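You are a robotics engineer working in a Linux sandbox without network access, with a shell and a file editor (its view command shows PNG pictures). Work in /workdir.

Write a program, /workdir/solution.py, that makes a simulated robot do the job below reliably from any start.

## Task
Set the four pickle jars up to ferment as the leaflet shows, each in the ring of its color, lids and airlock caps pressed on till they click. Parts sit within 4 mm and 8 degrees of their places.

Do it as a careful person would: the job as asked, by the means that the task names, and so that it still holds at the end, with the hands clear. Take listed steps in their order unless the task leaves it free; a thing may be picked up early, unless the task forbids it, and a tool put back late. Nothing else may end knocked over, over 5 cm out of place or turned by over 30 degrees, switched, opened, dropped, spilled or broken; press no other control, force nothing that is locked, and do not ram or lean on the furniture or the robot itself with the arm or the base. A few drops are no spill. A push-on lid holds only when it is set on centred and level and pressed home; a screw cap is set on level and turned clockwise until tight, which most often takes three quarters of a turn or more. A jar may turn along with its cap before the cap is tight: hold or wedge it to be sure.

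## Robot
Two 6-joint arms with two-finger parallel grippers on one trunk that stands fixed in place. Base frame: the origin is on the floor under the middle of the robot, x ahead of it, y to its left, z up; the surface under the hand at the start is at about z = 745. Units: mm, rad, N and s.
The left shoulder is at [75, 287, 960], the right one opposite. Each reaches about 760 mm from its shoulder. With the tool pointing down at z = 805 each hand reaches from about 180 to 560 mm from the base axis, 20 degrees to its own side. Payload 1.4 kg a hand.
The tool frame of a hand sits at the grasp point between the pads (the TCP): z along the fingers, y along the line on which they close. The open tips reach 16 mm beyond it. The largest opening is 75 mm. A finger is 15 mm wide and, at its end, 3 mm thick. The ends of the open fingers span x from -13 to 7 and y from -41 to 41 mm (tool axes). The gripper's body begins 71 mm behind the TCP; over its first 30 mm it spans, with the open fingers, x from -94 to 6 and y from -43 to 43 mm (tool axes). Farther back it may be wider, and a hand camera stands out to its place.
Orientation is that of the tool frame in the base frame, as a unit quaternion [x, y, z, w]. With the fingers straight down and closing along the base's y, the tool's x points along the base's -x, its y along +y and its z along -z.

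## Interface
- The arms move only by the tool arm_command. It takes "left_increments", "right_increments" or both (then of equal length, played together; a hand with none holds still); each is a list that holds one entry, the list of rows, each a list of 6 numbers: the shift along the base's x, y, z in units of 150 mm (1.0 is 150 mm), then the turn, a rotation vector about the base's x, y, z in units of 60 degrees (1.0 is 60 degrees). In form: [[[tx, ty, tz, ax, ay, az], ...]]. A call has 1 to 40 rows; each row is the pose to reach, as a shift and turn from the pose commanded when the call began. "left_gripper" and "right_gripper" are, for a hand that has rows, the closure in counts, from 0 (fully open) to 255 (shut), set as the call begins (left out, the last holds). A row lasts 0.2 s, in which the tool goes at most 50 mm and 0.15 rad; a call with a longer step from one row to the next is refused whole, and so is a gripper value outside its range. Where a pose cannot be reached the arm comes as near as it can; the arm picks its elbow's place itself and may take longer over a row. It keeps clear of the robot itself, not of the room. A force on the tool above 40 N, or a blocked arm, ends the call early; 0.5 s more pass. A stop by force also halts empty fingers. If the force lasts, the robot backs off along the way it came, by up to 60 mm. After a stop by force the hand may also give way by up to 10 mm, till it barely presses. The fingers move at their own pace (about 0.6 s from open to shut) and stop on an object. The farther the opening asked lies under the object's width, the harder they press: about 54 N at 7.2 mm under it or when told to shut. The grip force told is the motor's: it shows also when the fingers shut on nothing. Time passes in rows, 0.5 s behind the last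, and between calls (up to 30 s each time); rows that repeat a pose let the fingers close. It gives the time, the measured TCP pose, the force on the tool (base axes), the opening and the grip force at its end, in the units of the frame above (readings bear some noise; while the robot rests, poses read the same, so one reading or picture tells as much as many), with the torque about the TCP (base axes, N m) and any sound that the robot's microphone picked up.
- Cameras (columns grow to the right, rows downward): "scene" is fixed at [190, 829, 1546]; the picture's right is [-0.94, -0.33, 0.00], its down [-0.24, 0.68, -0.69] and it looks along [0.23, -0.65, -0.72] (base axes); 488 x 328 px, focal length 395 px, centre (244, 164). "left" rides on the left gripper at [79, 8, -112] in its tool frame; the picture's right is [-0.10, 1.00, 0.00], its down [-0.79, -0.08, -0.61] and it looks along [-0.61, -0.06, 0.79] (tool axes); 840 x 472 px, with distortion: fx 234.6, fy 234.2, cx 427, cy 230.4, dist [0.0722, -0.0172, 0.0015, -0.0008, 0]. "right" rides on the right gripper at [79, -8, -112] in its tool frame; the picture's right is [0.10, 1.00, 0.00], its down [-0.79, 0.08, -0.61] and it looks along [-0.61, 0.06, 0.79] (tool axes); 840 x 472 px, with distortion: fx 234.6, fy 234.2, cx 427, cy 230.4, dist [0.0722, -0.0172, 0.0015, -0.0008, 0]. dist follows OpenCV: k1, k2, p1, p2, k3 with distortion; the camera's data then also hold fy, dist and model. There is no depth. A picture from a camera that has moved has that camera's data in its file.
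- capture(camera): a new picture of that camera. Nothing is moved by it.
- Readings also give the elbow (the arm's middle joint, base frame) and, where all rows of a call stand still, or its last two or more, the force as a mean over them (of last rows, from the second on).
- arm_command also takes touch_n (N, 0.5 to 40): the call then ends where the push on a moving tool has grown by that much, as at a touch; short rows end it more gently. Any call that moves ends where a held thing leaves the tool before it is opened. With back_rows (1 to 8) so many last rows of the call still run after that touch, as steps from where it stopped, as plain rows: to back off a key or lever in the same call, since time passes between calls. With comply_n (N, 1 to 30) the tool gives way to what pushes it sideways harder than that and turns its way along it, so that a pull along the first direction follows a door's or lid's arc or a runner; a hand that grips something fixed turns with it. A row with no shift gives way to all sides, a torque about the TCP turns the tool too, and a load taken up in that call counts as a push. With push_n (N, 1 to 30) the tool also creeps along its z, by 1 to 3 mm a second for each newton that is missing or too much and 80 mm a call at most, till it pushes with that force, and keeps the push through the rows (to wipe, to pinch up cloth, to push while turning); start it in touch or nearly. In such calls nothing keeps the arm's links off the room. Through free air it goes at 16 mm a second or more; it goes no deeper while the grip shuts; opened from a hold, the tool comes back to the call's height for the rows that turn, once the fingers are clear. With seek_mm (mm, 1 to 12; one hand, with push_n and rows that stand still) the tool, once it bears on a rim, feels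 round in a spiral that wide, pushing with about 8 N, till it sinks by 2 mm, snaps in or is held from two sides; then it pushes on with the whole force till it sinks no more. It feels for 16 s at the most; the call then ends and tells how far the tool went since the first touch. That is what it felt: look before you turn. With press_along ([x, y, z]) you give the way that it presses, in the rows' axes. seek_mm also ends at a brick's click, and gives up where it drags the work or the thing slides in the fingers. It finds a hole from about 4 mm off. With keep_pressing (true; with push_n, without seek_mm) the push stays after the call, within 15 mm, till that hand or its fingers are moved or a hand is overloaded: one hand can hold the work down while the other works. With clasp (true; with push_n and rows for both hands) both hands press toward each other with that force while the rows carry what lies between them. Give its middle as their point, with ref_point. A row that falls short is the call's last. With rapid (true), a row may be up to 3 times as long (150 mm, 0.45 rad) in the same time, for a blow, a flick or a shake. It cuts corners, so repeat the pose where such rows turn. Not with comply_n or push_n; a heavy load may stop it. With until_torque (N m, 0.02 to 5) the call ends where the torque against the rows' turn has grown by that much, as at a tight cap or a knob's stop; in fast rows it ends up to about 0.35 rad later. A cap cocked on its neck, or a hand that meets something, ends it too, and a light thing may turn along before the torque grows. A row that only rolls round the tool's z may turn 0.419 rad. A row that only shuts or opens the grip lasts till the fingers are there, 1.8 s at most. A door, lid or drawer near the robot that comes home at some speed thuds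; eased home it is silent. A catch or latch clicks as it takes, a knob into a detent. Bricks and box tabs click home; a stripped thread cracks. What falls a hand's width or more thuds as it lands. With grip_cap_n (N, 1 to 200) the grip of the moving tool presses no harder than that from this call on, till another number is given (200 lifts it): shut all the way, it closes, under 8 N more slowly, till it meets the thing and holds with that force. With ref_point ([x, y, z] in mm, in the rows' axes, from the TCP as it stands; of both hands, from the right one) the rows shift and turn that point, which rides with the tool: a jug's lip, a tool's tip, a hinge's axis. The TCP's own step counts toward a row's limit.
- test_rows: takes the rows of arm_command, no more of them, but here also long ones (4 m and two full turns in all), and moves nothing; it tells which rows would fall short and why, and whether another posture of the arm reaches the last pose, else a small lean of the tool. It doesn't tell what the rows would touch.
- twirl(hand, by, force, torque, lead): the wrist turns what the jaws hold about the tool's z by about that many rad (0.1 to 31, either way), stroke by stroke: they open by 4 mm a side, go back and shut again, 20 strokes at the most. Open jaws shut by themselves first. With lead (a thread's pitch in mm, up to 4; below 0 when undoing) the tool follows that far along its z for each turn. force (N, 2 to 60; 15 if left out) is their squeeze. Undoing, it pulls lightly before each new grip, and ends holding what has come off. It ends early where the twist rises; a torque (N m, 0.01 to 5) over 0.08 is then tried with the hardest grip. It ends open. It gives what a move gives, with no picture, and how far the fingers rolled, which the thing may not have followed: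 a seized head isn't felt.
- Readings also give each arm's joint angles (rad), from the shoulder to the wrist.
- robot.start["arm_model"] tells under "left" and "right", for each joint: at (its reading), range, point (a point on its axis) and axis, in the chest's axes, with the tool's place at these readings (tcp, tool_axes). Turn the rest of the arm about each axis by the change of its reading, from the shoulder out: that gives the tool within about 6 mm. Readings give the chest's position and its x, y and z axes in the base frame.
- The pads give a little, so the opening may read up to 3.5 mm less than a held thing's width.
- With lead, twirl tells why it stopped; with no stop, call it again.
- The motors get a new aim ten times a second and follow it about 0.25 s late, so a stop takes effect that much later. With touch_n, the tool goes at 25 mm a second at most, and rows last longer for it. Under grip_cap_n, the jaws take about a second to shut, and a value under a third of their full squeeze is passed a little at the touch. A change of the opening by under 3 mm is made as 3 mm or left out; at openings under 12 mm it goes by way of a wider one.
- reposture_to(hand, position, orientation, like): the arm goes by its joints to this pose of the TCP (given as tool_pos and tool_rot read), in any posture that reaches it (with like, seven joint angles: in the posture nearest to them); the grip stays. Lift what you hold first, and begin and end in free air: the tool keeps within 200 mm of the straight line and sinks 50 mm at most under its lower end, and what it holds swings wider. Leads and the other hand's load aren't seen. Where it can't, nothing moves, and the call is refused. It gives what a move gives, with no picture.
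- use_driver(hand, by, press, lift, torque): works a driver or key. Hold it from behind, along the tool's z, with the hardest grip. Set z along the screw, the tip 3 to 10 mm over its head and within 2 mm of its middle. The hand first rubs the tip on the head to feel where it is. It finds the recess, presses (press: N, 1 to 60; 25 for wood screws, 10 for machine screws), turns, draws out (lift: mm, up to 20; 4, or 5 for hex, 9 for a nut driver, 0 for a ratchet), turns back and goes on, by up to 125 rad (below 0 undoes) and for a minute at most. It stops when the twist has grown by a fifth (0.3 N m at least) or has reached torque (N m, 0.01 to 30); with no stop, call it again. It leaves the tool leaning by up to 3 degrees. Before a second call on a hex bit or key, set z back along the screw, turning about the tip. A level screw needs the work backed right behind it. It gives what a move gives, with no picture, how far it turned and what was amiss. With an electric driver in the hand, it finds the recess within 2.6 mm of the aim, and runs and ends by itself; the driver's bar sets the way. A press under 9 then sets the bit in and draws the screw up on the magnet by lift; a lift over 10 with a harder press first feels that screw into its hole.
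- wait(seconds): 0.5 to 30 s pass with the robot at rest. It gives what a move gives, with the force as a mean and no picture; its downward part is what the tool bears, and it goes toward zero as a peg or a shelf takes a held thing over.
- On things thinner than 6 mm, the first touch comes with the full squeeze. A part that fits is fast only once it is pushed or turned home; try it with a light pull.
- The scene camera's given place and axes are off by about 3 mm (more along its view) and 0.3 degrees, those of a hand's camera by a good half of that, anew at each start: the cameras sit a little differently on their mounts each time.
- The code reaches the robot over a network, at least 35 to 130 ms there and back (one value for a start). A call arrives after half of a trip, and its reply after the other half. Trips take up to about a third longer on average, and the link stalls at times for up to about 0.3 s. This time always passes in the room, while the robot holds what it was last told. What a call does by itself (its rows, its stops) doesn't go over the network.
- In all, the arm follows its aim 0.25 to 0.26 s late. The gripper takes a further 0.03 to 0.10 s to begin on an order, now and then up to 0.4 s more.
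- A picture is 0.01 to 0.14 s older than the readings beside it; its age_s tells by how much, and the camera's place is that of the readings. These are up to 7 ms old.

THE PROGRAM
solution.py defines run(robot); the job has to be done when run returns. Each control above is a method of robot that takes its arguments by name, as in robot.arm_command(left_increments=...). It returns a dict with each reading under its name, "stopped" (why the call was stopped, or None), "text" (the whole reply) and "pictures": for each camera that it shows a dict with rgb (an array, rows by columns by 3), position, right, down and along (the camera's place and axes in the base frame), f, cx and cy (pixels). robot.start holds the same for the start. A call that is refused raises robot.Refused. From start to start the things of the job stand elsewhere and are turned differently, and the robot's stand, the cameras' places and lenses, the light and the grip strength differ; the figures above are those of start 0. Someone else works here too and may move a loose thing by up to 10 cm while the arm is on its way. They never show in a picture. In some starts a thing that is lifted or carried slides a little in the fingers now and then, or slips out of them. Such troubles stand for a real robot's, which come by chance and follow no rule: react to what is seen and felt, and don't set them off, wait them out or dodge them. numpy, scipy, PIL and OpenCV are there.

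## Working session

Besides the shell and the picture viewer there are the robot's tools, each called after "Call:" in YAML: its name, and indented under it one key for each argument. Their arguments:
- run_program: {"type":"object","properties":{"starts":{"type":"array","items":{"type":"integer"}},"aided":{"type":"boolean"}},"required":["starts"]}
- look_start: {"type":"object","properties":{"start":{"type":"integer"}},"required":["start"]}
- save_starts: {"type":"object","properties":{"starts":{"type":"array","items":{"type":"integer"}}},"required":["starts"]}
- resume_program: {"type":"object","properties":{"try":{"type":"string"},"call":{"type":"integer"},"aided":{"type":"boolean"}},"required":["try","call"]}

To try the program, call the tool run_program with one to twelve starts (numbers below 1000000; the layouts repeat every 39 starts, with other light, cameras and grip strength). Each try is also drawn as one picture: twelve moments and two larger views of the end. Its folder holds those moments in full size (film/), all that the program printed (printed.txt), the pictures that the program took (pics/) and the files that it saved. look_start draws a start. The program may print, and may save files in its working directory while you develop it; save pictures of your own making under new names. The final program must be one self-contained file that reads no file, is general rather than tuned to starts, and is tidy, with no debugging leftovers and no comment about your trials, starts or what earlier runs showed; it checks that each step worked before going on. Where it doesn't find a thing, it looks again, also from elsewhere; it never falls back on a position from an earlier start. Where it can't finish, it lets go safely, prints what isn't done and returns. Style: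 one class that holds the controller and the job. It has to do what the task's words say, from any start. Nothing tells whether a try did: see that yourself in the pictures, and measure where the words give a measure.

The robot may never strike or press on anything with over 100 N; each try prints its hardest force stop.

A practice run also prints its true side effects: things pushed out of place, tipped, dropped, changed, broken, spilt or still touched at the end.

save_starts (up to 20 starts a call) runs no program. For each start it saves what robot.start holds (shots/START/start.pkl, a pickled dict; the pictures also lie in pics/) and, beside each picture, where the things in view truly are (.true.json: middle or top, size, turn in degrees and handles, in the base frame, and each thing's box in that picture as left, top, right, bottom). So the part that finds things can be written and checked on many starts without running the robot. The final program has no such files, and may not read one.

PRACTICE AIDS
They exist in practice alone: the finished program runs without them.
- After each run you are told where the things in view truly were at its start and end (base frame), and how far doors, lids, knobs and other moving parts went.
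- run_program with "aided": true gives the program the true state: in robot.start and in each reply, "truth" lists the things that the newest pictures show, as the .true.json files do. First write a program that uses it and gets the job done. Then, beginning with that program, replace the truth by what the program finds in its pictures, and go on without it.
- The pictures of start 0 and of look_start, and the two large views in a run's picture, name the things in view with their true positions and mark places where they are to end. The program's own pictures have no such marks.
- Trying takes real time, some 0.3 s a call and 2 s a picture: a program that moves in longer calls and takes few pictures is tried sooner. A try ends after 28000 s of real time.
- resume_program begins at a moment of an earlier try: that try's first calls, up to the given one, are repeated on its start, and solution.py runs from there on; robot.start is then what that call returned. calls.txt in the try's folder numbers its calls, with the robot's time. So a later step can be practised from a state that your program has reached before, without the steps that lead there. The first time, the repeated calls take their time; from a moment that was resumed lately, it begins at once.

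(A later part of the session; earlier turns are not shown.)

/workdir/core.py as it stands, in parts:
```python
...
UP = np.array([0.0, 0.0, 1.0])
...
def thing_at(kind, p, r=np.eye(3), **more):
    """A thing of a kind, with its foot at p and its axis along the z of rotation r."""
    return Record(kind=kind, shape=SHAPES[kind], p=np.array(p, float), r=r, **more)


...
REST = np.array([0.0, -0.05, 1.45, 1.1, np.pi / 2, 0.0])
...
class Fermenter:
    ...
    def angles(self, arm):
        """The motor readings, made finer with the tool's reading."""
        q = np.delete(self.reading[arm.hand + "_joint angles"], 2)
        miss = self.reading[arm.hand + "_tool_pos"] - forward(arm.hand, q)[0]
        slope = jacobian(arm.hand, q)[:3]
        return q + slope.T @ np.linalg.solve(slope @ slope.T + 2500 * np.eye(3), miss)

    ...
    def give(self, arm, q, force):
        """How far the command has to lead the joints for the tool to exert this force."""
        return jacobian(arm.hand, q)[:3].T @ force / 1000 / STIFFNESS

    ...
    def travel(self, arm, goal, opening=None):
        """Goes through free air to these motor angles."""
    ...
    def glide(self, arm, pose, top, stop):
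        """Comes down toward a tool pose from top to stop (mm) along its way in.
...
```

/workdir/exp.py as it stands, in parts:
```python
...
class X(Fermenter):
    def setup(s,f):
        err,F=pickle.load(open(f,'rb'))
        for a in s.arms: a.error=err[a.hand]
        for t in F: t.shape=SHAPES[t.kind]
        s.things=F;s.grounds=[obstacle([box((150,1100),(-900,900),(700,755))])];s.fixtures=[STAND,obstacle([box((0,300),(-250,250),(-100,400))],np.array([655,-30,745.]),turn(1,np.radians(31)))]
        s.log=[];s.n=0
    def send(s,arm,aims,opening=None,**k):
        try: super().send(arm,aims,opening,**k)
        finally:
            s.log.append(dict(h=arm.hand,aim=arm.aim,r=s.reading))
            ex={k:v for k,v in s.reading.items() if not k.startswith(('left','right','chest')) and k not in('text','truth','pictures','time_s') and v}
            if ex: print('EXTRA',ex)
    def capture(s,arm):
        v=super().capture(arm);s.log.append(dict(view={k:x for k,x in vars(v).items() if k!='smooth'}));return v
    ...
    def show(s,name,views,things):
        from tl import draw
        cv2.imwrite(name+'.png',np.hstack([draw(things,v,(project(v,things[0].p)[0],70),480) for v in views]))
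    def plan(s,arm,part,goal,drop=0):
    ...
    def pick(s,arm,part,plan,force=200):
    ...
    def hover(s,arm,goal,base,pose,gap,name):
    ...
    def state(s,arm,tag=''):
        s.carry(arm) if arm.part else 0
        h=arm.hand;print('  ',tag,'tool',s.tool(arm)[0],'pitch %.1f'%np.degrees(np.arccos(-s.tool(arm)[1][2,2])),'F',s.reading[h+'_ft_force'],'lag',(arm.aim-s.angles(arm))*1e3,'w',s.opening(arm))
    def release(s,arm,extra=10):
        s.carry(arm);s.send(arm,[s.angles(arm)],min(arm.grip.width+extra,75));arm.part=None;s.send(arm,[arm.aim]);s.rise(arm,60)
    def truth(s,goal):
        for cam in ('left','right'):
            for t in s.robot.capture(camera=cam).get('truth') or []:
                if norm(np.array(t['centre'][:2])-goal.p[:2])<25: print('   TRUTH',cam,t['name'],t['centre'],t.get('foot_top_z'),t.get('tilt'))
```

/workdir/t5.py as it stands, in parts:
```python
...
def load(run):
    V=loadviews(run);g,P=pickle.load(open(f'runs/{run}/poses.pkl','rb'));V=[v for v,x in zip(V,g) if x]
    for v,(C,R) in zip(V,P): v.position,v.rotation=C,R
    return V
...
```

```bash
cd /workdir; cat exp.py solution.py tl.py t10.py truthlib.py
```

```text
from core import *
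import pickle,time,copy
np.set_printoptions(precision=1,suppress=True,linewidth=200)
class X(Fermenter):
    def setup(s,f):
        err,F=pickle.load(open(f,'rb'))
        for a in s.arms: a.error=err[a.hand]
        for t in F: t.shape=SHAPES[t.kind]
        s.things=F;s.grounds=[obstacle([box((150,1100),(-900,900),(700,755))])];s.fixtures=[STAND,obstacle([box((0,300),(-250,250),(-100,400))],np.array([655,-30,745.]),turn(1,np.radians(31)))]
        s.log=[];s.n=0
    def send(s,arm,aims,opening=None,**k):
        try: super().send(arm,aims,opening,**k)
        finally:
            s.log.append(dict(h=arm.hand,aim=arm.aim,r=s.reading))
            ex={k:v for k,v in s.reading.items() if not k.startswith(('left','right','chest')) and k not in('text','truth','pictures','time_s') and v}
            if ex: print('EXTRA',ex)
    def capture(s,arm):
        v=super().capture(arm);s.log.append(dict(view={k:x for k,x in vars(v).items() if k!='smooth'}));return v
    def tr(s):
        r=s.robot.capture(camera='scene');return r.get('truth')
    def show(s,name,views,things):
        from tl import draw
        cv2.imwrite(name+'.png',np.hstack([draw(things,v,(project(v,things[0].p)[0],70),480) for v in views]))
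    def plan(s,arm,part,goal,drop=0):
        best=None;obs=s.obstacles(arm)
        for g in sorted(grips(part.kind),key=lambda g:g.cost):
            if best and g.cost>best.cost: break
            o=min(g.width+16,WIDEST)
            a=stance(arm,part,g,o,s.grounds,obs)
            b=a and stance(arm,goal,g,min(g.width+6,75),s.grounds,[t for t in obs if t is not part])
            if b and (not best or g.cost+a.cost+b.cost<best.cost): best=Record(grip=g,pick=a,place=b,opening=o,cost=g.cost+a.cost+b.cost)
        print('plan',part.kind,'lean %.0f cost %.2f gaps %.1f %.1f'%(np.degrees(np.arccos(-best.grip.r[2,2])),best.cost,best.pick.gap,best.place.gap));return best
    def pick(s,arm,part,plan,force=200):
        pose=plan.pick;way=way_in(pose.r)
        clear=((rim_points(part.kind)@part.r.T+part.p-pose.p)@way).max()-(pose.r[:,2]*16)@way+4
        top=clear+30
        s.travel(arm,motor_angles(arm.hand,arm.error,pose.p+way*top,pose.r),plan.opening)
        arm.trim=arm.trim*0;e=s.glide(arm,pose,top,clear+6);arm.trim=arm.trim+e
        v=s.capture(arm);old=copy.copy(part)
        move_to(part,search(part,[v],spread_of(part,2,.5,.02),[t for t in s.things if t is not part]));S=adjust([part],[spread_of(part,2,.5,.02)],[v],s.things,[old])
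        print(' hover res',e*1e3,'moved',part.p-old.p,np.round(S,2))
        pose.p=pose.p+middle(part)-middle(old)
        e=s.glide(arm,pose,top,0);print(' at grasp',s.tool(arm)[0]-pose.p)
        s.send(arm,[arm.aim],0,grip_cap_n=force);print(' width',s.opening(arm),s.reading[arm.hand+'_finger_force'])
        p,r=s.tool(arm);arm.part=part;arm.grip=Record(p=part.r.T@(p-part.p),r=part.r.T@r,width=plan.grip.width)
        s.rise(arm,50,way);print(' lifted',s.opening(arm),s.reading[arm.hand+'_ft_force'])
    def carry(s,arm):
        p,r=s.tool(arm);arm.part.r=r@arm.grip.r.T;arm.part.p=p-arm.part.r@arm.grip.p
    def watch(s,arm,goal,pose):
        o=s.other(arm);q,eye=viewpoints(o,goal.p+[0,0,5],[200,240,290])
        qa=motor_angles(arm.hand,arm.error,pose.p+np.array([0,40,90])[:,None]*UP,np.stack([pose.r]*3))
        obs=[t for t in s.things if t is not arm.part]+s.fixtures+s.grounds+sum((arm_obstacles(arm,x,60) for x in qa if np.isfinite(x).all()),[])
        own=unit((pose.p+pose.r@CAMERA-goal.p)[:2]);d=eye-goal.p;el=np.arcsin(d[:,2]/norm(d))
        cost=3*(unit(d[:,:2])@own)**2+norm(d)/120+4*(el-.4)**2+posture_cost(q)*.5
        sol=np.concatenate([placed(loft_solids(hand_lofts(arm.hand,arm.grip.width),2),pose.p+UP*15,pose.r)]+[placed(t.shape.solids,t.p,t.r) for t in s.things if norm((t.p-goal.p)[:2])>30 and t is not arm.part])
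        pts=goal.p+rim_points(goal.kind)
        best=None
        for k in np.argsort(cost)[:120]:
            if best and cost[k]>best[0]: break
            if clearance(o,q[k:k+1],75,obs,limit=30)[0]<29: continue
            c=cost[k]+4*blocked(eye[k],pts,sol).mean()
            if not best or c<best[0]: best=(c,k)
        k=best[1];print(' watch',d[k],best[0]);s.travel(o,q[k])
    def pose_for(s,arm,goal,near):
        r=goal.r@SPINS@arm.grip.r;k=np.argmax(np.einsum('nij,ij->n',r,near.r));return Record(p=goal.p+goal.r@SPINS[k]@arm.grip.p,r=r[k])
    def hover(s,arm,goal,base,pose,gap,name):
        part=arm.part;rel=goal.p-base.p
        s.watch(arm,goal,pose);top=gap+22
        pose=s.pose_for(arm,goal,pose)
        s.travel(arm,motor_angles(arm.hand,arm.error,pose.p+UP*top,pose.r));arm.trim=arm.trim*0
        for it in range(2):
            e=s.glide(arm,pose,top,gap);arm.trim=arm.trim+e;print(' glide miss',s.tool(arm)[0]-pose.p-UP*gap)
            V=[s.capture(a) for a in s.arms];s.carry(arm);old=[copy.copy(part),copy.copy(base)]
            sp=[spread_of(part,2,2,.04),spread_of(base,1.5,.7,.01)]
            for t,x in zip((part,base),sp): move_to(t,search(t,V,x,[u for u in s.things if u is not t]))
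            S=adjust([part,base],sp,V,[t for t in s.things if t is not part and t is not base],old)
            print(' part moved',part.p-old[0].p,'%.1f deg'%np.degrees(angle_between(part.r[:,2],old[0].r[:,2])),'base',base.p-old[1].p,np.round(S,2).ravel())
            s.show(f'{name}{it}',V,[part,base])
            p,r=s.tool(arm);arm.grip.p=part.r.T@(p-part.p);arm.grip.r=part.r.T@r;goal.p=base.p+rel
            print(' off goal',part.p-goal.p,'tilt',np.degrees(part.r[:2,2]))
            pose=s.pose_for(arm,goal,pose)
        return pose,top
    def state(s,arm,tag=''):
        s.carry(arm) if arm.part else 0
        h=arm.hand;print('  ',tag,'tool',s.tool(arm)[0],'pitch %.1f'%np.degrees(np.arccos(-s.tool(arm)[1][2,2])),'F',s.reading[h+'_ft_force'],'lag',(arm.aim-s.angles(arm))*1e3,'w',s.opening(arm))
    def release(s,arm,extra=10):
        s.carry(arm);s.send(arm,[s.angles(arm)],min(arm.grip.width+extra,75));arm.part=None;s.send(arm,[arm.aim]);s.rise(arm,60)
    def truth(s,goal):
        for cam in ('left','right'):
            for t in s.robot.capture(camera=cam).get('truth') or []:
                if norm(np.array(t['centre'][:2])-goal.p[:2])<25: print('   TRUTH',cam,t['name'],t['centre'],t.get('foot_top_z'),t.get('tilt'))
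import sys; sys.path.insert(0,'/workdir')
from exp import *
def run(robot):
    s=X(robot);s.setup('/workdir/w25.pkl');L,R=s.arms;T=s.things;cad=T[0]
    try:
        s.travel(R,REST);s.travel(L,REST)
        jar=T[10];goal=thing_at('jar',cad.p+cad.r@[50,-50,15])
        pl=s.plan(L,jar,goal);s.pick(L,jar,pl);pose,top=s.hover(L,goal,cad,pl.place,28,'jar')
        s.glide(L,pose,top,4);s.state(L,'4');print(jar.p-goal.p)
        for k in range(4):
            s.send(L,[L.aim+motor_angles('left',L.error,pose.p-UP*3,pose.r)-motor_angles('left',L.error,pose.p,pose.r)]*2);s.state(L)
        s.release(L,15);s.truth(goal);jar.p=goal.p.copy();jar.r=np.eye(3)
        w=T[5];goal=thing_at('weight',jar.p+[0,0,66])
        pl=s.plan(L,w,goal);s.pick(L,w,pl);pose,top=s.hover(L,goal,jar,pl.place,40,'w')
        s.glide(L,pose,top,4);s.state(L,'4');print(w.p-goal.p)
        for k in range(4):
            s.send(L,[L.aim+motor_angles('left',L.error,pose.p-UP*3,pose.r)-motor_angles('left',L.error,pose.p,pose.r)]*2);s.state(L)
        s.release(L,6);s.truth(goal);s.travel(L,REST);s.travel(R,REST)
    finally:
        pickle.dump(s.log,open('log.pkl','wb'));pickle.dump(({a.hand:a.error for a in s.arms},T),open('world.pkl','wb'))
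# offline helpers
import pickle,time,sys
from core import *
np.set_printoptions(precision=2,suppress=True,linewidth=200)
def mkview(l,lag=0.):
    p=l['pic'];h=l['h'];R=np.array([p['right'],p['down'],p['along']]).T;u,_,v=np.linalg.svd(R);R=u@v
    free=np.full(p['rgb'].shape[:2],255,np.uint8)
    poly=np.array([[350,180],[505,180],[640,305],[590,410],[560,472],[320,472],[285,410],[220,310]])
    cv2.fillPoly(free,[poly],0)
    return Record(hand=h,q=np.delete(l['r'][h+'_joint angles'],2),lag=lag,rgb=p['rgb'],told=(np.array(p['position']),R),position=np.array(p['position']),rotation=R,focal=np.array([p['f'],p['fy']]),centre=np.array([p['cx'],p['cy']]),dist=np.array(p['dist']),free=free,opening=l['r'][h+'_grip_width'],reading=l['r'])
def loadviews(run):
    log=pickle.load(open(f'/workdir/runs/{run}/log.pkl','rb'));V=[];qc={}
    for l in log:
        if l['kind']=='move': qc[l['h']]=l['qc']
        else:
            v=mkview(l); v.lag=qc[l['h']]-v.q if l['h'] in qc else 0.; V.append(v)
    return V
def setposes(V,err,slack=None):
    for k,v in enumerate(V):
        v.position,v.rotation=camera_pose(v,err.reshape(2,-1)[int(v.hand=='right')])
        if slack is not None and k<len(slack): v.position=v.position+slack[k,:3];v.rotation=rot(slack[k,3:])@v.rotation
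def prep(V):
    for v in V:
        v.smooth=cv2.GaussianBlur(v.rgb.astype(np.float32),(0,0),0.6); v.edge_level=5.
def thing(kind,centre,yaw=0,axis=UP):
    r=align(UP,unit(axis))@turn(2,np.radians(yaw))
    return thing_at(kind,np.array(centre,float)-r[:,2]*SHAPES[kind].height/2,r)
def draw(things,view,box=None,s=4,col=(0,255,0)):
    pts=[outline(t,view.position)[0] for t in things];uv,d=project(view,np.vstack(pts));uv=uv[d>0]
    if box is None:
        c=project(view,middle(things[0]))[0];w=max(np.abs(project(view,pts[0])[0]-c).max()*1.25,12)
    else: c,w=box
    S=s if s>20 else int(2*w*s);k=S/(2*w)
    M=np.array([[-k,0,S/2+k*c[0]],[0,-k,S/2+k*c[1]]])
    im=cv2.warpAffine(view.rgb[...,::-1].copy(),M,(S,S),flags=cv2.INTER_CUBIC)
    for u in uv@M[:,:2].T+M[:,2]:
        if 0<=u[0]<S and 0<=u[1]<S: cv2.circle(im,(int(u[0]*8),int(u[1]*8)),8,col,-1,cv2.LINE_AA,3)
    return im
def sheet(ims,n,name='v/a.png'):
    ims=list(ims);ims+=[ims[0]*0]*(-len(ims)%n)
    cv2.imwrite('/workdir/'+name,np.vstack([np.hstack(ims[i:i+n]) for i in range(0,len(ims),n)]))

def survey(run):
    import os
    f=f'/workdir/runs/{run}/cal.pkl'
    if os.path.exists(f): V,cal=pickle.load(open(f,'rb'))
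    else:
        V=pickle.load(open(f'/workdir/runs/{run}/views.pkl','rb'))
        for v in V: v.free=clear_of_hands(v)
        cal=calibrate(V);print(run,'median',cal.miss,len(cal.points))
        pickle.dump((V,cal),open(f,'wb'))
    prep(V);return V,cal
from tl import *
from truthlib import truth
def anchored(run,verbose=True):
    V,cal=survey(run)
    T=truth(int(run.split('start')[1])%39)
    T=[thing(x['name'].split()[-1],x['centre'],x['yaw']) for x in T if x['tilt']==0]
    t=T[0]
    for sp in (7,3,1.5):
        t=search(t,V,np.diag([sp,sp,sp,.002*sp,.002*sp,.003*sp]),[])
    G=t.r@T[0].r.T;print('caddy',t.p-T[0].p,np.degrees(rotvec(G)))
    F=[t]
    for t0 in T[1:]:
        u=thing_at(t0.kind,t.p+G@(t0.p-T[0].p))
        for sp in (3,1.5): u=search(u,V,spread_of(u,sp,sp,.01),[])
        F.append(u)
    for rep in range(2):
        P=[thing_at(u.kind,[*u.p[:2],round(t0.p[2]/5)*5]) for u,t0 in zip(F,T)]
        t1=time.time();S=adjust(F,[np.diag([8,8,.3,.002,.002,.02])]+[spread_of(u,8,.4,.01) for u in F[1:]],V,[],P,cal)
    A=np.array([u.p for u in F]);B=np.array([u.p for u in T]);a,b=A-A.mean(0),B-B.mean(0)
    z=(a[:,0]+1j*a[:,1]);w=(b[:,0]+1j*b[:,1]);k=(z*w.conj()).sum()/(w*w.conj()).sum();res=z-k/abs(k)*w
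    print(run,'shift',(A-B).mean(0),'scale %.4f yaw %.2f'%(abs(k),np.degrees(np.angle(k))),'res',np.abs(res),'z',(A-B)[:,2].std().round(2),'t %.1f'%(time.time()-t1))
    print('   support',np.array(S)[:,0])
    for h,e in cal.errors.items(): print('  ',(e.reshape(4,6)*np.array([[1e3]*6,[1e3]*6,[1,1,1,1e3,1e3,1e3],[1,1,1,1e3,1e3,1e3]])).ravel().round(1))
    return V,cal,F
if __name__=='__main__':
    for run in sys.argv[1:]: anchored(run)
import json,glob
def truth(i):
    T={}
    for c in ['scene','left','right']:
        for t in json.load(open(f'shots/{i}/pics/000_{c}.true.json'))['things']:
            T[(t['name'],tuple(t['centre']))]=t
    return list(T.values())
```

View /workdir/start0/pics/000_scene.png

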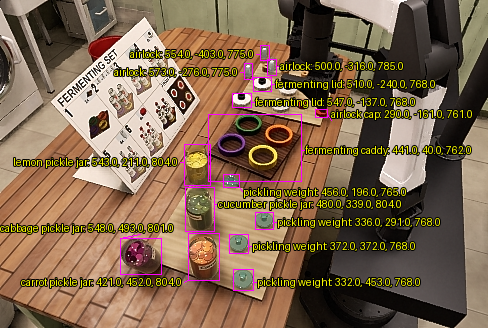

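View /workdir/runs/013_start25/w1.png

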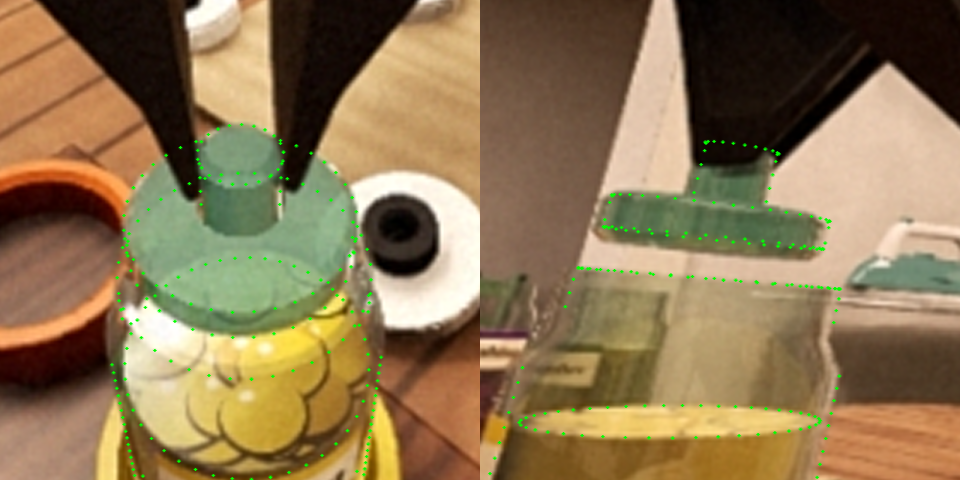

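```bash
cd /workdir; ls runs runs/013_start25 runs/013_start25/film; cat runs/013_start25/printed.txt; tail -8 runs/013_start25/calls.txt | cut -c1-250
```

```text
runs:
002_start1
004_start0
005_start18
005_start25
006_start25
007_start25
008_start25
009_start25
010_start25
011_start18
011_start25
011_start32
012_start14
012_start20
012_start22
012_start23
012_start25
012_start26
012_start32
012_start33
012_start38
012_start4
013_start25

runs/013_start25:
calls.txt
film
film.png
jar0.png
jar1.png
log.pkl
pics
printed.txt
solution.py
w0.png
w1.png
world.pkl

runs/013_start25/film:
00_0s.png
01_8s.png
02_23s.png
03_29s.png
04_36s.png
05_41s.png
06_53s.png
07_58s.png
08_64s.png
09_72s.png
10_83s.png
11_86s.png
plan jar lean 13 cost 0.60 gaps 7.3 14.0
 hover res [  0.5 -26.9   6.6  -6.4  -2.   -2.2] moved [-0.2  0.1  0.7] [[  0.6 157.4]]
 at grasp [ 1.7 -0.8  4.4]
 width 59.4 51.6
 lifted 59.4 [-2.5, 0.2, -8.1]
 watch [-162.1 -207.4  126.7] 4.217419782397771
 glide miss [-0.9  1.7 -4.7]
 part moved [-0.4 -0.9  1.8] 2.1 deg base [0.4 0.4 1.1] [  0.6 254.4   0.6 472.3]
 off goal [-2.11  0.64 23.96] tilt [-0.93  1.37]
 glide miss [ 0.16 -1.3   0.41]
 part moved [-0.03 -0.07  0.3 ] 0.0 deg base [ 0.26 -0.17  0.62] [  0.6  251.68   0.63 471.  ]
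 off goal [-0.01 -0.96 28.09] tilt [-0.09 -0.22]
   4 tool [389.16  -1.63 827.84] pitch 12.3 F [0.3, 0.1, 0.2] lag [  5.51   8.22  14.21 -22.99  13.06  11.68] w 59.4
[-0.51 -0.28  4.46]
    tool [388.99  -1.51 825.26] pitch 12.5 F [1.2, 0.4, 3.1] lag [  5.46  11.63   9.84 -20.04  13.11  11.74] w 59.4
    tool [388.85  -1.67 825.08] pitch 12.5 F [0.9, -0.6, 4.5] lag [  4.63  15.21  15.29 -29.32  11.46  11.72] w 59.4
    tool [388.86  -1.66 824.98] pitch 12.5 F [1.3, -1.0, 5.3] lag [  4.7   19.24  20.33 -38.24  11.48  11.79] w 59.4
    tool [388.86  -1.76 824.78] pitch 12.5 F [1.7, -1.0, 7.0] lag [  4.63  22.75  25.91 -47.36  11.54  11.85] w 59.4
   TRUTH left lemon pickle jar [390.0, 0.0, 809.0] [760.0, 858.0] 0
   TRUTH right lemon pickle jar [390.0, 0.0, 809.0] [760.0, 858.0] 0
plan weight lean 13 cost 1.56 gaps 8.2 5.9
 hover res [-1.09 -7.09 -2.53  2.6  -4.17 -4.25] moved [ 1.33 -0.38  0.16] [[ 0.7  90.19]]
 at grasp [0.03 0.46 0.7 ]
 width 14.3 51.2
 lifted 14.3 [0.1, 0.3, -4.6]
 watch [-115.11 -209.3    28.32] 2.4373962925894186
 glide miss [ 0.31 -0.24 -3.66]
 part moved [-0.2   0.06  0.42] 0.7 deg base [-1.1   1.11 -0.72] [  0.55 124.13   0.69 206.36]
 off goal [ 1.05 -1.14 37.46] tilt [ 0.96 -0.23]
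 glide miss [-0.62  0.58  0.22]
 part moved [-0.61  0.54  0.82] 1.8 deg base [-0.13 -0.08 -0.29] [  0.56 120.38   0.68 204.52]
 off goal [-1.16  1.09 41.32] tilt [-0.81 -1.3 ]
   4 tool [384.35   3.57 863.11] pitch 13.3 F [-0.6, 1.2, 1.6] lag [  6.66  18.09  20.58 -23.26  10.71  10.39] w 14.3
[0.26 0.11 4.83]
    tool [384.77   3.09 861.2 ] pitch 13.5 F [0.7, 0.1, 4.8] lag [  6.71  19.74  22.14 -23.43  10.74   8.46] w 14.3
    tool [384.77   3.09 861.09] pitch 13.5 F [1.7, 0.0, 6.4] lag [  6.78  22.82  28.84 -33.1   10.75   8.53] w 14.3
    tool [384.85   2.97 860.9 ] pitch 13.5 F [2.8, -1.8, 7.0] lag [  6.06  25.3   36.2  -42.79   8.69   8.62] w 14.3
    tool [384.95   2.75 860.68] pitch 13.6 F [4.6, -3.9, 9.4] lag [  5.34  28.89  41.56 -50.08   7.01   8.61] w 14.3
   TRUTH left pickling weight [390.0, 0.0, 839.0] [826.0, 852.0] 0
   TRUTH left lemon pickle jar [390.0, 0.0, 809.0] [760.0, 858.0] 0
   TRUTH right pickling weight [390.0, 0.0, 839.0] [826.0, 852.0] 0
   TRUTH right lemon pickle jar [390.0, 0.0, 809.0] [760.0, 858.0] 0
45 75.4 s arm_command
46 76.6 s arm_command
47 77.4 s arm_command
48 79.6 s arm_command
49 79.6 s capture
50 79.7 s capture
51 83.1 s arm_command
52 86.1 s arm_command
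```

```bash
cd /workdir
cat > solution.py <<'E'
import sys; sys.path.insert(0,'/workdir')
from exp import *
def run(robot):
    s=X(robot);s.setup('/workdir/runs/013_start25/world.pkl');L,R=s.arms;T=s.things;cad=T[0]
    for l in pickle.load(open('/workdir/runs/013_start25/log.pkl','rb')):
        if 'aim' in l: s.arms[l['h']=='right'].aim=l['aim']
    jar=T[10];T[5].p=jar.p+[0,0,66];T[5].r=np.eye(3)
    try:
        lid=T[14];goal=thing_at('lid',jar.p+[0,0,88])
        pl=s.plan(R,lid,goal);s.pick(R,lid,pl);pose,top=s.hover(R,goal,jar,pl.place,18,'lid')
        s.glide(R,pose,top,2);s.state(R,'2');print(lid.p-jar.p)
        q0=s.angles(R);a0=R.aim
        for F in (3,6,10,15,20,25,30):
            s.send(R,[a0+s.give(R,q0,-UP*F)]*3);s.state(R,F);print(lid.p-jar.p,np.degrees(lid.r[:2,2]),s.reading['right_wrist_torque']);
            V=[s.capture(L)];s.show('p%d'%F,V,[lid,jar])
        print(s.reading['text'])
        s.send(R,[a0]*2);s.state(R)
        s.release(R,12);s.truth(goal);s.travel(R,REST)
    finally:
        pickle.dump(s.log,open('log.pkl','wb'));pickle.dump(({a.hand:a.error for a in s.arms},T),open('world.pkl','wb'))
E
```

```text
(no output)
```

Call:
resume_program:
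  try: "013_start25"
  call: 52
  aided: true

```text
start 25: the program ran to its end; ended at 133 s after 36 calls; force stops 0; side effects: none; picture: runs/014_start25/film.png
truly, at the start (base frame, mm): fermenting caddy middle [440.0, 50.0, 762.0], turned -90.0 degrees; cucumber pickle jar middle [530.0, 365.0, 804.0], turned -64.0 degrees; pickling weight middle [389.0, 318.0, 768.0], turned 66.0 degrees; airlock middle [274.0, -402.0, 775.0], turned -16.0 degrees; carrot pickle jar middle [388.0, 430.0, 804.0], turned -29.0 degrees; pickling weight middle [386.0, 229.0, 768.0], turned 5.0 degrees; airlock middle [528.0, -381.0, 775.0], turned -1.0 degrees; cabbage pickle jar middle [512.0, 483.0, 804.0], turned 18.0 degrees; pickling weight middle [297.0, 363.0, 768.0], turned 75.0 degrees; airlock middle [354.0, -329.0, 785.0], turned -163.0 degrees; lemon pickle jar middle [555.0, 279.0, 804.0], turned -99.0 degrees; pickling weight middle [321.0, 288.0, 768.0], turned 177.0 degrees; airlock middle [292.0, -281.0, 785.0], turned 9.0 degrees; fermenting lid middle [577.0, -143.0, 764.0], turned -153.0 degrees; airlock cap middle [306.0, -107.0, 761.0], turned 60.0 degrees; fermenting lid middle [510.0, -240.0, 768.0], turned -90.0 degrees
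truly, at the end (base frame, mm): fermenting caddy middle [440.0, 50.0, 762.0], turned -90.0 degrees; cucumber pickle jar middle [530.0, 365.0, 804.0], turned -64.0 degrees; pickling weight middle [389.0, 318.0, 768.0], turned 66.0 degrees; airlock middle [274.0, -402.0, 775.0], turned -16.0 degrees; carrot pickle jar middle [388.0, 430.0, 804.0], turned -29.0 degrees; pickling weight middle [389.0, 0.0, 839.0], turned -25.0 degrees; airlock middle [528.0, -381.0, 775.0], turned -1.0 degrees; cabbage pickle jar middle [512.0, 483.0, 804.0], turned 18.0 degrees; pickling weight middle [297.0, 362.0, 768.0], turned 75.0 degrees; airlock middle [354.0, -329.0, 785.0], turned -163.0 degrees; lemon pickle jar middle [389.0, 0.0, 809.0], turned -129.0 degrees; pickling weight middle [321.0, 288.0, 768.0], turned 177.0 degrees; airlock middle [292.0, -281.0, 785.0], turned 9.0 degrees; fermenting lid middle [577.0, -143.0, 764.0], turned -153.0 degrees; airlock cap middle [306.0, -107.0, 761.0], turned 60.0 degrees; fermenting lid middle [389.0, 0.0, 861.0], turned -40.0 degrees
 -8.01   4.32   8.13] w 24.8
[-0.42 -0.8  88.86] [-0.53  0.27] [-0.02, 0.08, 0.02]
   6 tool [380.77  -1.38 881.61] pitch 7.5 F [9.3, 7.4, 6.2] lag [ 4.92  4.44 13.68 -1.52  2.76  6.31] w 24.8
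[-0.56 -0.16 89.27] [-0.78  0.01] [-0.05, 0.22, 0.02]
   10 tool [380.75  -1.88 881.01] pitch 7.3 F [2.0, 1.1, 6.7] lag [ 5.04 24.06 25.69 -4.64  0.15  8.59] w 24.8
[-0.61 -0.74 88.66] [-0.73  0.17] [0.01, 0.18, 0.03]
   15 tool [380.    -2.05 880.21] pitch 7.2 F [3.5, 1.7, 9.1] lag [ 4.92 50.36 38.45 -7.63 -1.04  6.88] w 24.8
[-1.46 -0.94 87.86] [-0.55  0.2 ] [-0.06, 0.26, 0.05]
   20 tool [379.84  -1.73 878.33] pitch 7.1 F [2.2, -0.4, 14.3] lag [ 4.74 75.05 49.77 -5.59 -2.15  7.31] w 24.8
[-1.66 -0.59 85.98] [-0.46  0.15] [0.01, 0.19, 0.08]
EXTRA {'heard': 'snap'}
   25 tool [379.98  -1.7  877.02] pitch 7.2 F [4.2, 1.7, 19.5] lag [  4.6  101.35  60.57  -3.54  -5.33   7.6 ] w 24.8
[-1.5  -0.57 84.67] [-0.52  0.16] [0.13, 0.35, 0.08]
   30 tool [379.6   -1.53 876.04] pitch 7.1 F [-1.0, -2.0, 22.5] lag [  3.64 125.84  75.67  -6.35  -8.91   8.08] w 24.8
[-1.9  -0.45 83.68] [-0.47  0.27] [0.13, 0.26, 0.07]
time_s: 123.8
left_tool_pos: [320.3, 78.8, 914.1]
left_tool_rot: [0.38, 0.743, -0.24, 0.496]
left_ft_force: [4.4, -1.0, -0.6]
left_mean force: [4.22, -1.78, -0.5]
left_wrist_torque: [0.07, 0.12, 0.07]
left_grip_width: 22.3
left_finger_force: 0.0
left_joint angles: [0.569, -0.258, 0.0, 2.78, -0.522, 1.246, -0.166]
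left_elbow: [20.0, 326.0, 1214.9]
right_tool_pos: [385.5, 4.8, 880.9]
right_tool_rot: [-0.465, 0.882, 0.029, 0.068]
right_ft_force: [-1.0, -2.0, 22.5]
right_mean force: [-0.05, -1.68, 21.97]
right_wrist_torque: [0.13, 0.26, 0.07]
right_grip_width: 24.8
right_finger_force: 51.2
right_joint angles: [0.766, 0.764, 0.0, 1.147, 1.084, 1.553, -0.202]
right_elbow: [206.1, -158.9, 1151.2]
right joints allow a turn about the tool's z of: [2.269, -1.92]
chest position: [-0.1, 0.1, 960.0]
chest axes: [[1.0, 0.0, 0.0002], [0.0, 1.0, 0.0], [-0.0002, 0.0, 1.0]]
    tool [381.08  -2.16 879.35] pitch 7.5 F [1.1, 0.0, -3.8] lag [  6.56 -25.26 -12.3    9.99   6.35   5.89] w 24.8
   TRUTH left pickling weight [389.0, 0.0, 839.0] [826.0, 852.0] 0
   TRUTH left lemon pickle jar [389.0, 0.0, 809.0] [760.0, 858.0] 0
   TRUTH left fermenting lid [389.0, 0.0, 861.0] [848.0, 874.0] 0
   TRUTH right pickling weight [389.0, 0.0, 839.0] [826.0, 852.0] 0
   TRUTH right lemon pickle jar [389.0, 0.0, 809.0] [760.0, 858.0] 0
   TRUTH right fermenting lid [389.0, 0.0, 861.0] [848.0, 874.0] 0
```

```bash
cd /workdir; head -30 runs/014_start25/printed.txt; cd runs/014_start25; python3 -c "
import cv2,numpy as np
a=[cv2.imread('p%d.png'%f) for f in (3,15,20,25)];b=[cv2.imread('lid%d.png'%k) for k in (0,1)]
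cv2.imwrite('/workdir/v/a.png',np.vstack([np.hstack(b),np.hstack(a)]))"
```

```text
plan lid lean 5 cost 2.84 gaps 3.7 8.6
 hover res [  2.7 -11.7  10.3  -2.9   2.2  -1.1] moved [-0.5  0.8 -0.1] [[  0.8 117.2]]
 at grasp [-2.1  0.4 -0.3]
 width 24.8 51.0
 lifted 24.8 [-0.1, -0.3, -4.8]
 watch [-146.7  187.8   33.5] 2.492410106637912
 glide miss [ 0.2 -0.8 -1.8]
 part moved [-0.2 -0.   0.1] 1.2 deg base [ 0.4 -1.2  0.3] [  0.8 163.    0.6 142.9]
 off goal [-0.55  0.25 15.93] tilt [1.33 0.63]
 glide miss [0.46 1.12 1.17]
 part moved [-0.14 -0.44 -0.15] 0.4 deg base [-0.31 -0.13 -0.13] [  0.79 164.75   0.59 158.27]
 off goal [ 0.6   0.97 19.16] tilt [ 0.4  -0.25]
   2 tool [381.19  -1.32 882.61] pitch 7.2 F [9.9, 8.8, 1.5] lag [  5.71 -32.98  12.46 -11.72   6.68   5.85] w 24.8
[-0.28 -0.2  90.25]
   3 tool [381.06  -1.88 881.22] pitch 7.1 F [7.9, 6.5, 2.0] lag [  5.84 -15.87  14.13  -8.01   4.32   8.13] w 24.8
[-0.42 -0.8  88.86] [-0.53  0.27] [-0.02, 0.08, 0.02]
   6 tool [380.77  -1.38 881.61] pitch 7.5 F [9.3, 7.4, 6.2] lag [ 4.92  4.44 13.68 -1.52  2.76  6.31] w 24.8
[-0.56 -0.16 89.27] [-0.78  0.01] [-0.05, 0.22, 0.02]
   10 tool [380.75  -1.88 881.01] pitch 7.3 F [2.0, 1.1, 6.7] lag [ 5.04 24.06 25.69 -4.64  0.15  8.59] w 24.8
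[-0.61 -0.74 88.66] [-0.73  0.17] [0.01, 0.18, 0.03]
   15 tool [380.    -2.05 880.21] pitch 7.2 F [3.5, 1.7, 9.1] lag [ 4.92 50.36 38.45 -7.63 -1.04  6.88] w 24.8
[-1.46 -0.94 87.86] [-0.55  0.2 ] [-0.06, 0.26, 0.05]
   20 tool [379.84  -1.73 878.33] pitch 7.1 F [2.2, -0.4, 14.3] lag [ 4.74 75.05 49.77 -5.59 -2.15  7.31] w 24.8
[-1.66 -0.59 85.98] [-0.46  0.15] [0.01, 0.19, 0.08]
EXTRA {'heard': 'snap'}
   25 tool [379.98  -1.7  877.02] pitch 7.2 F [4.2, 1.7, 19.5] lag [  4.6  101.35  60.57  -3.54  -5.33   7.6 ] w 24.8
[-1.5  -0.57 84.67] [-0.52  0.16] [0.13, 0.35, 0.08]
   30 tool [379.6   -1.53 876.04] pitch 7.1 F [-1.0, -2.0, 22.5] lag [  3.64 125.84  75.67  -6.35  -8.91   8.08] w 24.8
[-1.9  -0.45 83.68] [-0.47  0.27] [0.13, 0.26, 0.07]
time_s: 123.8
```

View /workdir/v/a.png

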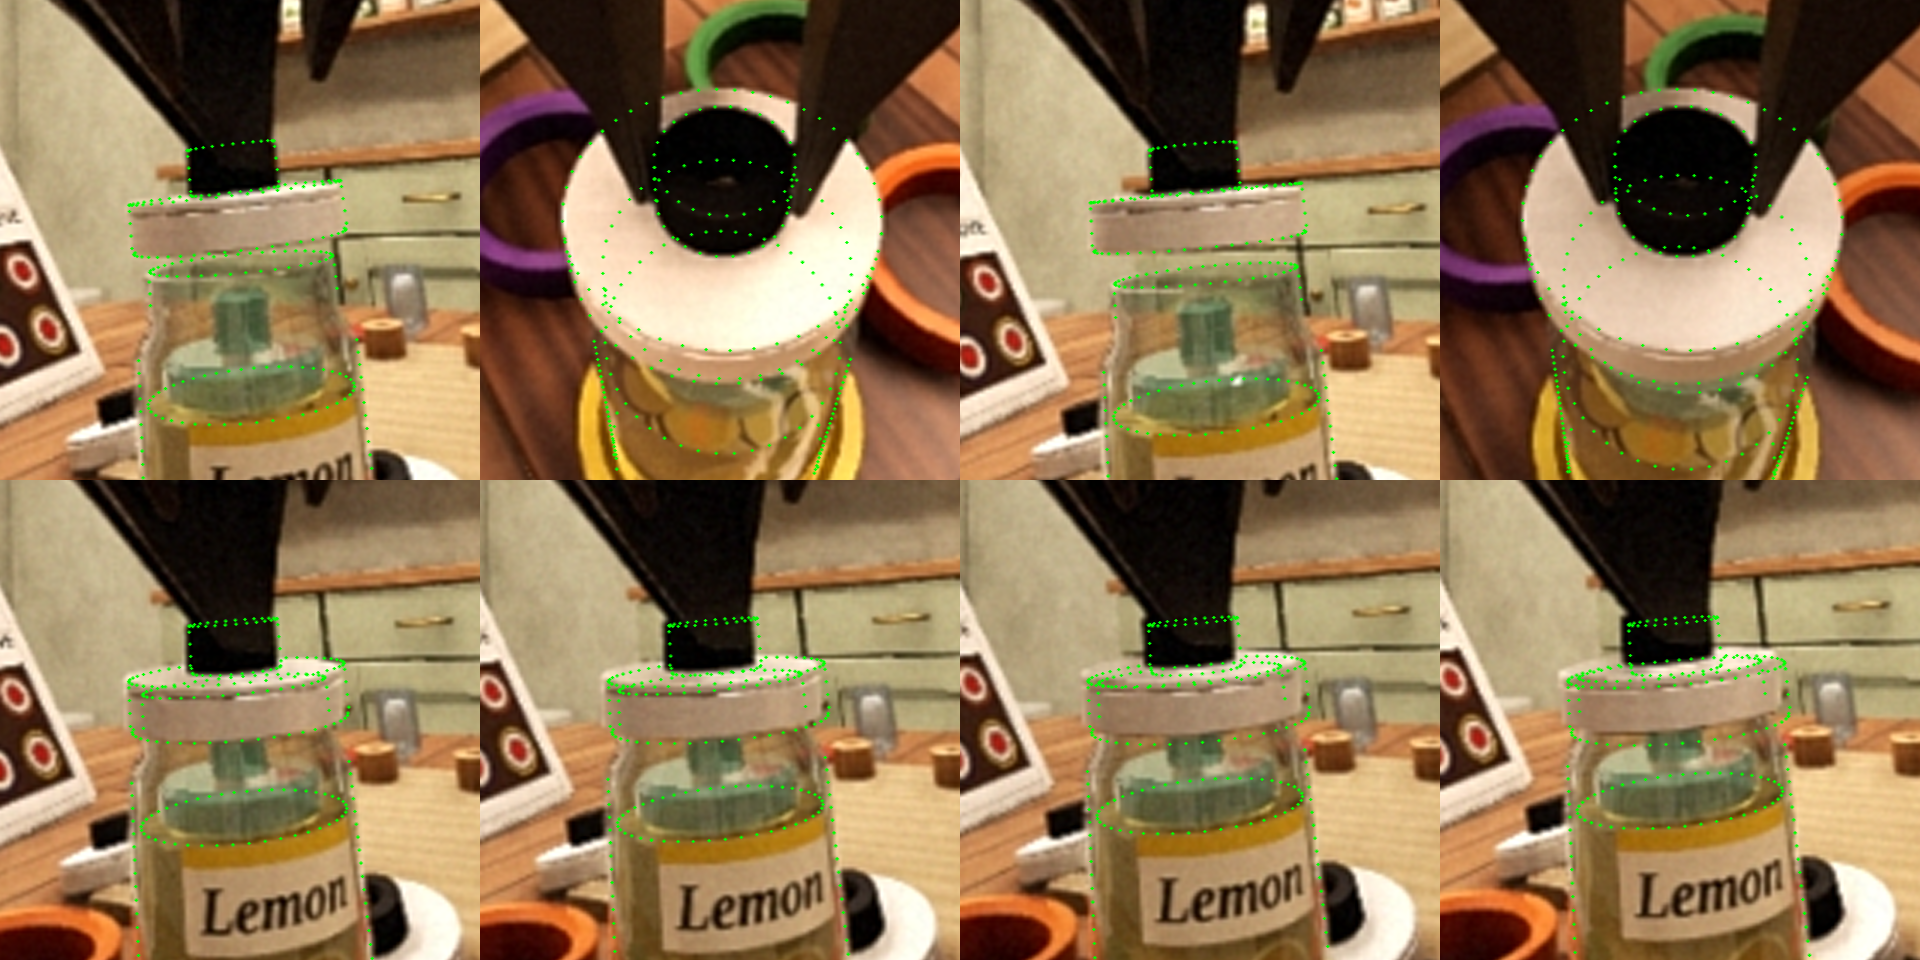

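```bash
cd /workdir; tail -2 runs/014_start25/calls.txt
cat >> exp.py <<'E'
    def resume(s,run):
        s.setup(f'/workdir/runs/{run}/world.pkl')
        for l in pickle.load(open(f'/workdir/runs/{run}/log.pkl','rb')):
            if 'aim' in l: s.arms[l['h']=='right'].aim=l['aim']
    def save(s):
        s.log+=[dict(h=a.hand,aim=a.aim) for a in s.arms]
        pickle.dump(s.log,open('log.pkl','wb'));pickle.dump(({a.hand:a.error for a in s.arms},s.things),open('world.pkl','wb'))
E
cat > solution.py <<'E'
import sys; sys.path.insert(0,'/workdir')
from exp import *
def run(robot):
    s=X(robot);s.resume('014_start25');L,R=s.arms;T=s.things;cad=T[0]
    jar=T[10];lid=T[14];lid.p=jar.p+[0,0,88];lid.r=np.eye(3)
    try:
        air=T[9];goal=thing_at('airlock',lid.p+[0,0,12])
        pl=s.plan(R,air,goal);s.pick(R,air,pl);pose,top=s.hover(R,goal,lid,pl.place,22,'air')
        s.glide(R,pose,top,2);s.state(R,'2');print(air.p-lid.p)
        q0=s.angles(R);a0=R.aim
        for F in (0,3,6,10,15):
            s.send(R,[a0+s.give(R,q0,-UP*F)]*3);s.state(R,F);print(air.p-lid.p,np.degrees(air.r[:2,2]),s.reading['right_wrist_torque']);
            V=[s.capture(L)];s.show('p%d'%F,V,[air,lid]);s.truth(goal)
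        s.send(R,[a0]*2);s.state(R)
        s.release(R,12);s.truth(goal);s.travel(R,REST)
    finally: s.save()
E
```

```text
87 129.4 s capture
88 132.6 s arm_command
```

Call:
resume_program:
  try: "014_start25"
  call: 88
  aided: true

```text
start 25: the program ran to its end; ended at 176 s after 42 calls; force stops 0; side effects: none; picture: runs/015_start25/film.png
truly, at the start (base frame, mm): fermenting caddy middle [440.0, 50.0, 762.0], turned -90.0 degrees; cucumber pickle jar middle [530.0, 365.0, 804.0], turned -64.0 degrees; pickling weight middle [389.0, 318.0, 768.0], turned 66.0 degrees; airlock middle [274.0, -402.0, 775.0], turned -16.0 degrees; carrot pickle jar middle [388.0, 430.0, 804.0], turned -29.0 degrees; pickling weight middle [386.0, 229.0, 768.0], turned 5.0 degrees; airlock middle [528.0, -381.0, 775.0], turned -1.0 degrees; cabbage pickle jar middle [512.0, 483.0, 804.0], turned 18.0 degrees; pickling weight middle [297.0, 363.0, 768.0], turned 75.0 degrees; airlock middle [354.0, -329.0, 785.0], turned -163.0 degrees; lemon pickle jar middle [555.0, 279.0, 804.0], turned -99.0 degrees; pickling weight middle [321.0, 288.0, 768.0], turned 177.0 degrees; airlock middle [292.0, -281.0, 785.0], turned 9.0 degrees; fermenting lid middle [577.0, -143.0, 764.0], turned -153.0 degrees; airlock cap middle [306.0, -107.0, 761.0], turned 60.0 degrees; fermenting lid middle [510.0, -240.0, 768.0], turned -90.0 degrees
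truly, at the end (base frame, mm): fermenting caddy middle [440.0, 50.0, 762.0], turned -90.0 degrees; cucumber pickle jar middle [530.0, 365.0, 804.0], turned -64.0 degrees; pickling weight middle [389.0, 318.0, 768.0], turned 66.0 degrees; airlock middle [274.0, -402.0, 775.0], turned -16.0 degrees; carrot pickle jar middle [388.0, 430.0, 804.0], turned -29.0 degrees; pickling weight middle [389.0, 0.0, 839.0], turned -25.0 degrees; airlock middle [528.0, -381.0, 775.0], turned -1.0 degrees; cabbage pickle jar middle [512.0, 483.0, 804.0], turned 18.0 degrees; pickling weight middle [297.0, 362.0, 768.0], turned 75.0 degrees; airlock middle [389.0, 0.0, 886.0], turned -113.0 degrees; lemon pickle jar middle [389.0, 0.0, 809.0], turned -129.0 degrees; pickling weight middle [321.0, 288.0, 768.0], turned 177.0 degrees; airlock middle [292.0, -281.0, 785.0], turned 9.0 degrees; fermenting lid middle [577.0, -143.0, 764.0], turned -153.0 degrees; airlock cap middle [306.0, -107.0, 761.0], turned 60.0 degrees; fermenting lid middle [389.0, 0.0, 861.0], turned -40.0 degrees
852.0] 0
   TRUTH left airlock [389.0, -1.0, 890.0] [860.0, 921.0] 2
   TRUTH left lemon pickle jar [389.0, 0.0, 809.0] [760.0, 858.0] 0
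   TRUTH left fermenting lid [389.0, 0.0, 861.0] [848.0, 874.0] 0
   TRUTH right pickling weight [389.0, 0.0, 839.0] [826.0, 852.0] 0
   TRUTH right airlock [389.0, -1.0, 890.0] [860.0, 921.0] 2
   TRUTH right lemon pickle jar [389.0, 0.0, 809.0] [760.0, 858.0] 0
   TRUTH right fermenting lid [389.0, 0.0, 861.0] [848.0, 874.0] 0
   10 tool [381.85  -2.53 900.69] pitch 14.3 F [1.3, 1.4, 3.8] lag [ 6.7  26.57 21.8  24.12 15.06  6.29] w 29.0
[-2.41 -1.86  9.51] [0.14 0.09] [0.03, 0.04, 0.02]
   TRUTH left pickling weight [388.0, -1.0, 839.0] [826.0, 853.0] 1
   TRUTH left airlock [388.0, -2.0, 887.0] [857.0, 918.0] 2
   TRUTH left lemon pickle jar [389.0, -1.0, 809.0] [760.0, 859.0] 1
   TRUTH left fermenting lid [388.0, -1.0, 861.0] [848.0, 875.0] 1
   TRUTH right pickling weight [388.0, -1.0, 839.0] [826.0, 853.0] 1
   TRUTH right airlock [388.0, -2.0, 887.0] [856.0, 918.0] 2
   TRUTH right lemon pickle jar [389.0, -1.0, 809.0] [760.0, 859.0] 1
   TRUTH right fermenting lid [388.0, -1.0, 861.0] [848.0, 875.0] 1
   15 tool [381.69  -1.91 899.09] pitch 14.3 F [-0.6, -1.5, 8.7] lag [ 5.43 51.66 35.38 42.04 17.13  5.77] w 29.0
[-2.56 -1.23  7.91] [0.12 0.08] [-0.04, 0.04, 0.04]
   TRUTH left pickling weight [389.0, 0.0, 839.0] [826.0, 852.0] 0
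   TRUTH left airlock [389.0, -1.0, 886.0] [856.0, 917.0] 2
   TRUTH left lemon pickle jar [389.0, 0.0, 809.0] [760.0, 858.0] 0
   TRUTH left fermenting lid [389.0, -1.0, 861.0] [848.0, 874.0] 0
   TRUTH right pickling weight [389.0, 0.0, 839.0] [826.0, 852.0] 0
   TRUTH right airlock [389.0, -1.0, 886.0] [856.0, 917.0] 2
   TRUTH right lemon pickle jar [389.0, 0.0, 809.0] [760.0, 858.0] 0
   TRUTH right fermenting lid [389.0, -1.0, 861.0] [848.0, 874.0] 0
    tool [383.11  -1.53 900.77] pitch 14.6 F [-0.4, -1.8, -3.4] lag [  6.34 -24.74 -10.45   5.92   8.49   6.46] w 29.0
   TRUTH left pickling weight [389.0, 0.0, 839.0] [826.0, 852.0] 0
   TRUTH left airlock [389.0, 0.0, 886.0] [856.0, 916.0] 0
   TRUTH left lemon pickle jar [389.0, 0.0, 809.0] [760.0, 858.0] 0
   TRUTH left fermenting lid [389.0, 0.0, 861.0] [848.0, 874.0] 0
   TRUTH right pickling weight [389.0, 0.0, 839.0] [826.0, 852.0] 0
   TRUTH right airlock [389.0, 0.0, 886.0] [856.0, 916.0] 0
   TRUTH right lemon pickle jar [389.0, 0.0, 809.0] [760.0, 858.0] 0
   TRUTH right fermenting lid [389.0, 0.0, 861.0] [848.0, 874.0] 0
```

```bash
cd /workdir; grep -v -e weight -e 'TRUTH right' -e jar -e 'fermenting lid' runs/015_start25/printed.txt; tail -1 runs/015_start25/calls.txt; cd runs/015_start25; python3 -c "
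import cv2,numpy as np
a=[cv2.imread('p%d.png'%f) for f in (0,6,10,15)];b=[cv2.imread('air%d.png'%k) for k in (0,1)]
cv2.imwrite('/workdir/v/a.png',np.vstack([np.hstack(b),np.hstack(a)]))"
```

```text
plan airlock lean 13 cost 0.42 gaps 8.0 14.0
 hover res [-1.  -5.8 -1.7  3.7 -1.  -0.1] moved [-1.1  0.7 -0. ] [[ 0.6 91.2]]
 at grasp [-0.7  0.1  0.3]
 width 29.0 50.9
 lifted 29.0 [-0.1, -0.6, -5.1]
 watch [-146.7  187.8   33.5] 2.582405055083338
 glide miss [0.6 0.1 0.8]
 part moved [-0.8 -0.7  1.2] 0.7 deg base [-0.3 -0.4 -0.3] [  0.6  96.1   0.8 219.8]
 off goal [ 0.15 -0.14 24.35] tilt [-0.3   0.54]
 glide miss [ 0.3  -0.76 -0.31]
 part moved [-0.37 -0.35  0.62] 0.2 deg base [-0.13 -0.21 -0.05] [  0.55  97.11   0.76 220.69]
 off goal [-0.   -1.07 22.35] tilt [0.15 0.45]
   2 tool [383.48  -1.66 905.08] pitch 14.6 F [8.5, 6.3, 1.2] lag [  8.62 -24.65   5.29 -10.39  13.39   9.48] w 29.0
[-0.69 -0.77 13.9 ]
   0 tool [383.48  -1.66 905.06] pitch 14.6 F [8.8, 5.6, 1.6] lag [  8.62 -24.18   4.46  -9.54  13.39   9.47] w 29.0
[-0.68 -0.76 13.88] [ 0.   -0.23] [-0.02, 0.09, 0.12]
   TRUTH left airlock [389.0, -1.0, 891.0] [861.0, 922.0] 2
   3 tool [383.27  -1.53 904.36] pitch 14.5 F [3.0, 1.0, 0.9] lag [ 7.25 -9.97 14.94 -2.97 11.55  6.19] w 29.0
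[-0.87 -0.75 13.18] [-0.01 -0.06] [0.07, 0.05, 0.08]
   TRUTH left airlock [389.0, -1.0, 891.0] [860.0, 922.0] 2
   6 tool [383.11  -1.62 904.44] pitch 14.6 F [3.5, 2.1, 3.0] lag [ 7.18  5.69 22.16  5.22 13.    5.81] w 29.0
[-1.   -0.8  13.26] [-0.06 -0.11] [-0.05, 0.1, 0.01]
   TRUTH left airlock [389.0, -1.0, 890.0] [860.0, 921.0] 2
   10 tool [381.85  -2.53 900.69] pitch 14.3 F [1.3, 1.4, 3.8] lag [ 6.7  26.57 21.8  24.12 15.06  6.29] w 29.0
[-2.41 -1.86  9.51] [0.14 0.09] [0.03, 0.04, 0.02]
   TRUTH left airlock [388.0, -2.0, 887.0] [857.0, 918.0] 2
   15 tool [381.69  -1.91 899.09] pitch 14.3 F [-0.6, -1.5, 8.7] lag [ 5.43 51.66 35.38 42.04 17.13  5.77] w 29.0
[-2.56 -1.23  7.91] [0.12 0.08] [-0.04, 0.04, 0.04]
   TRUTH left airlock [389.0, -1.0, 886.0] [856.0, 917.0] 2
    tool [383.11  -1.53 900.77] pitch 14.6 F [-0.4, -1.8, -3.4] lag [  6.34 -24.74 -10.45   5.92   8.49   6.46] w 29.0
   TRUTH left airlock [389.0, 0.0, 886.0] [856.0, 916.0] 0
130 175.8 s arm_command
```

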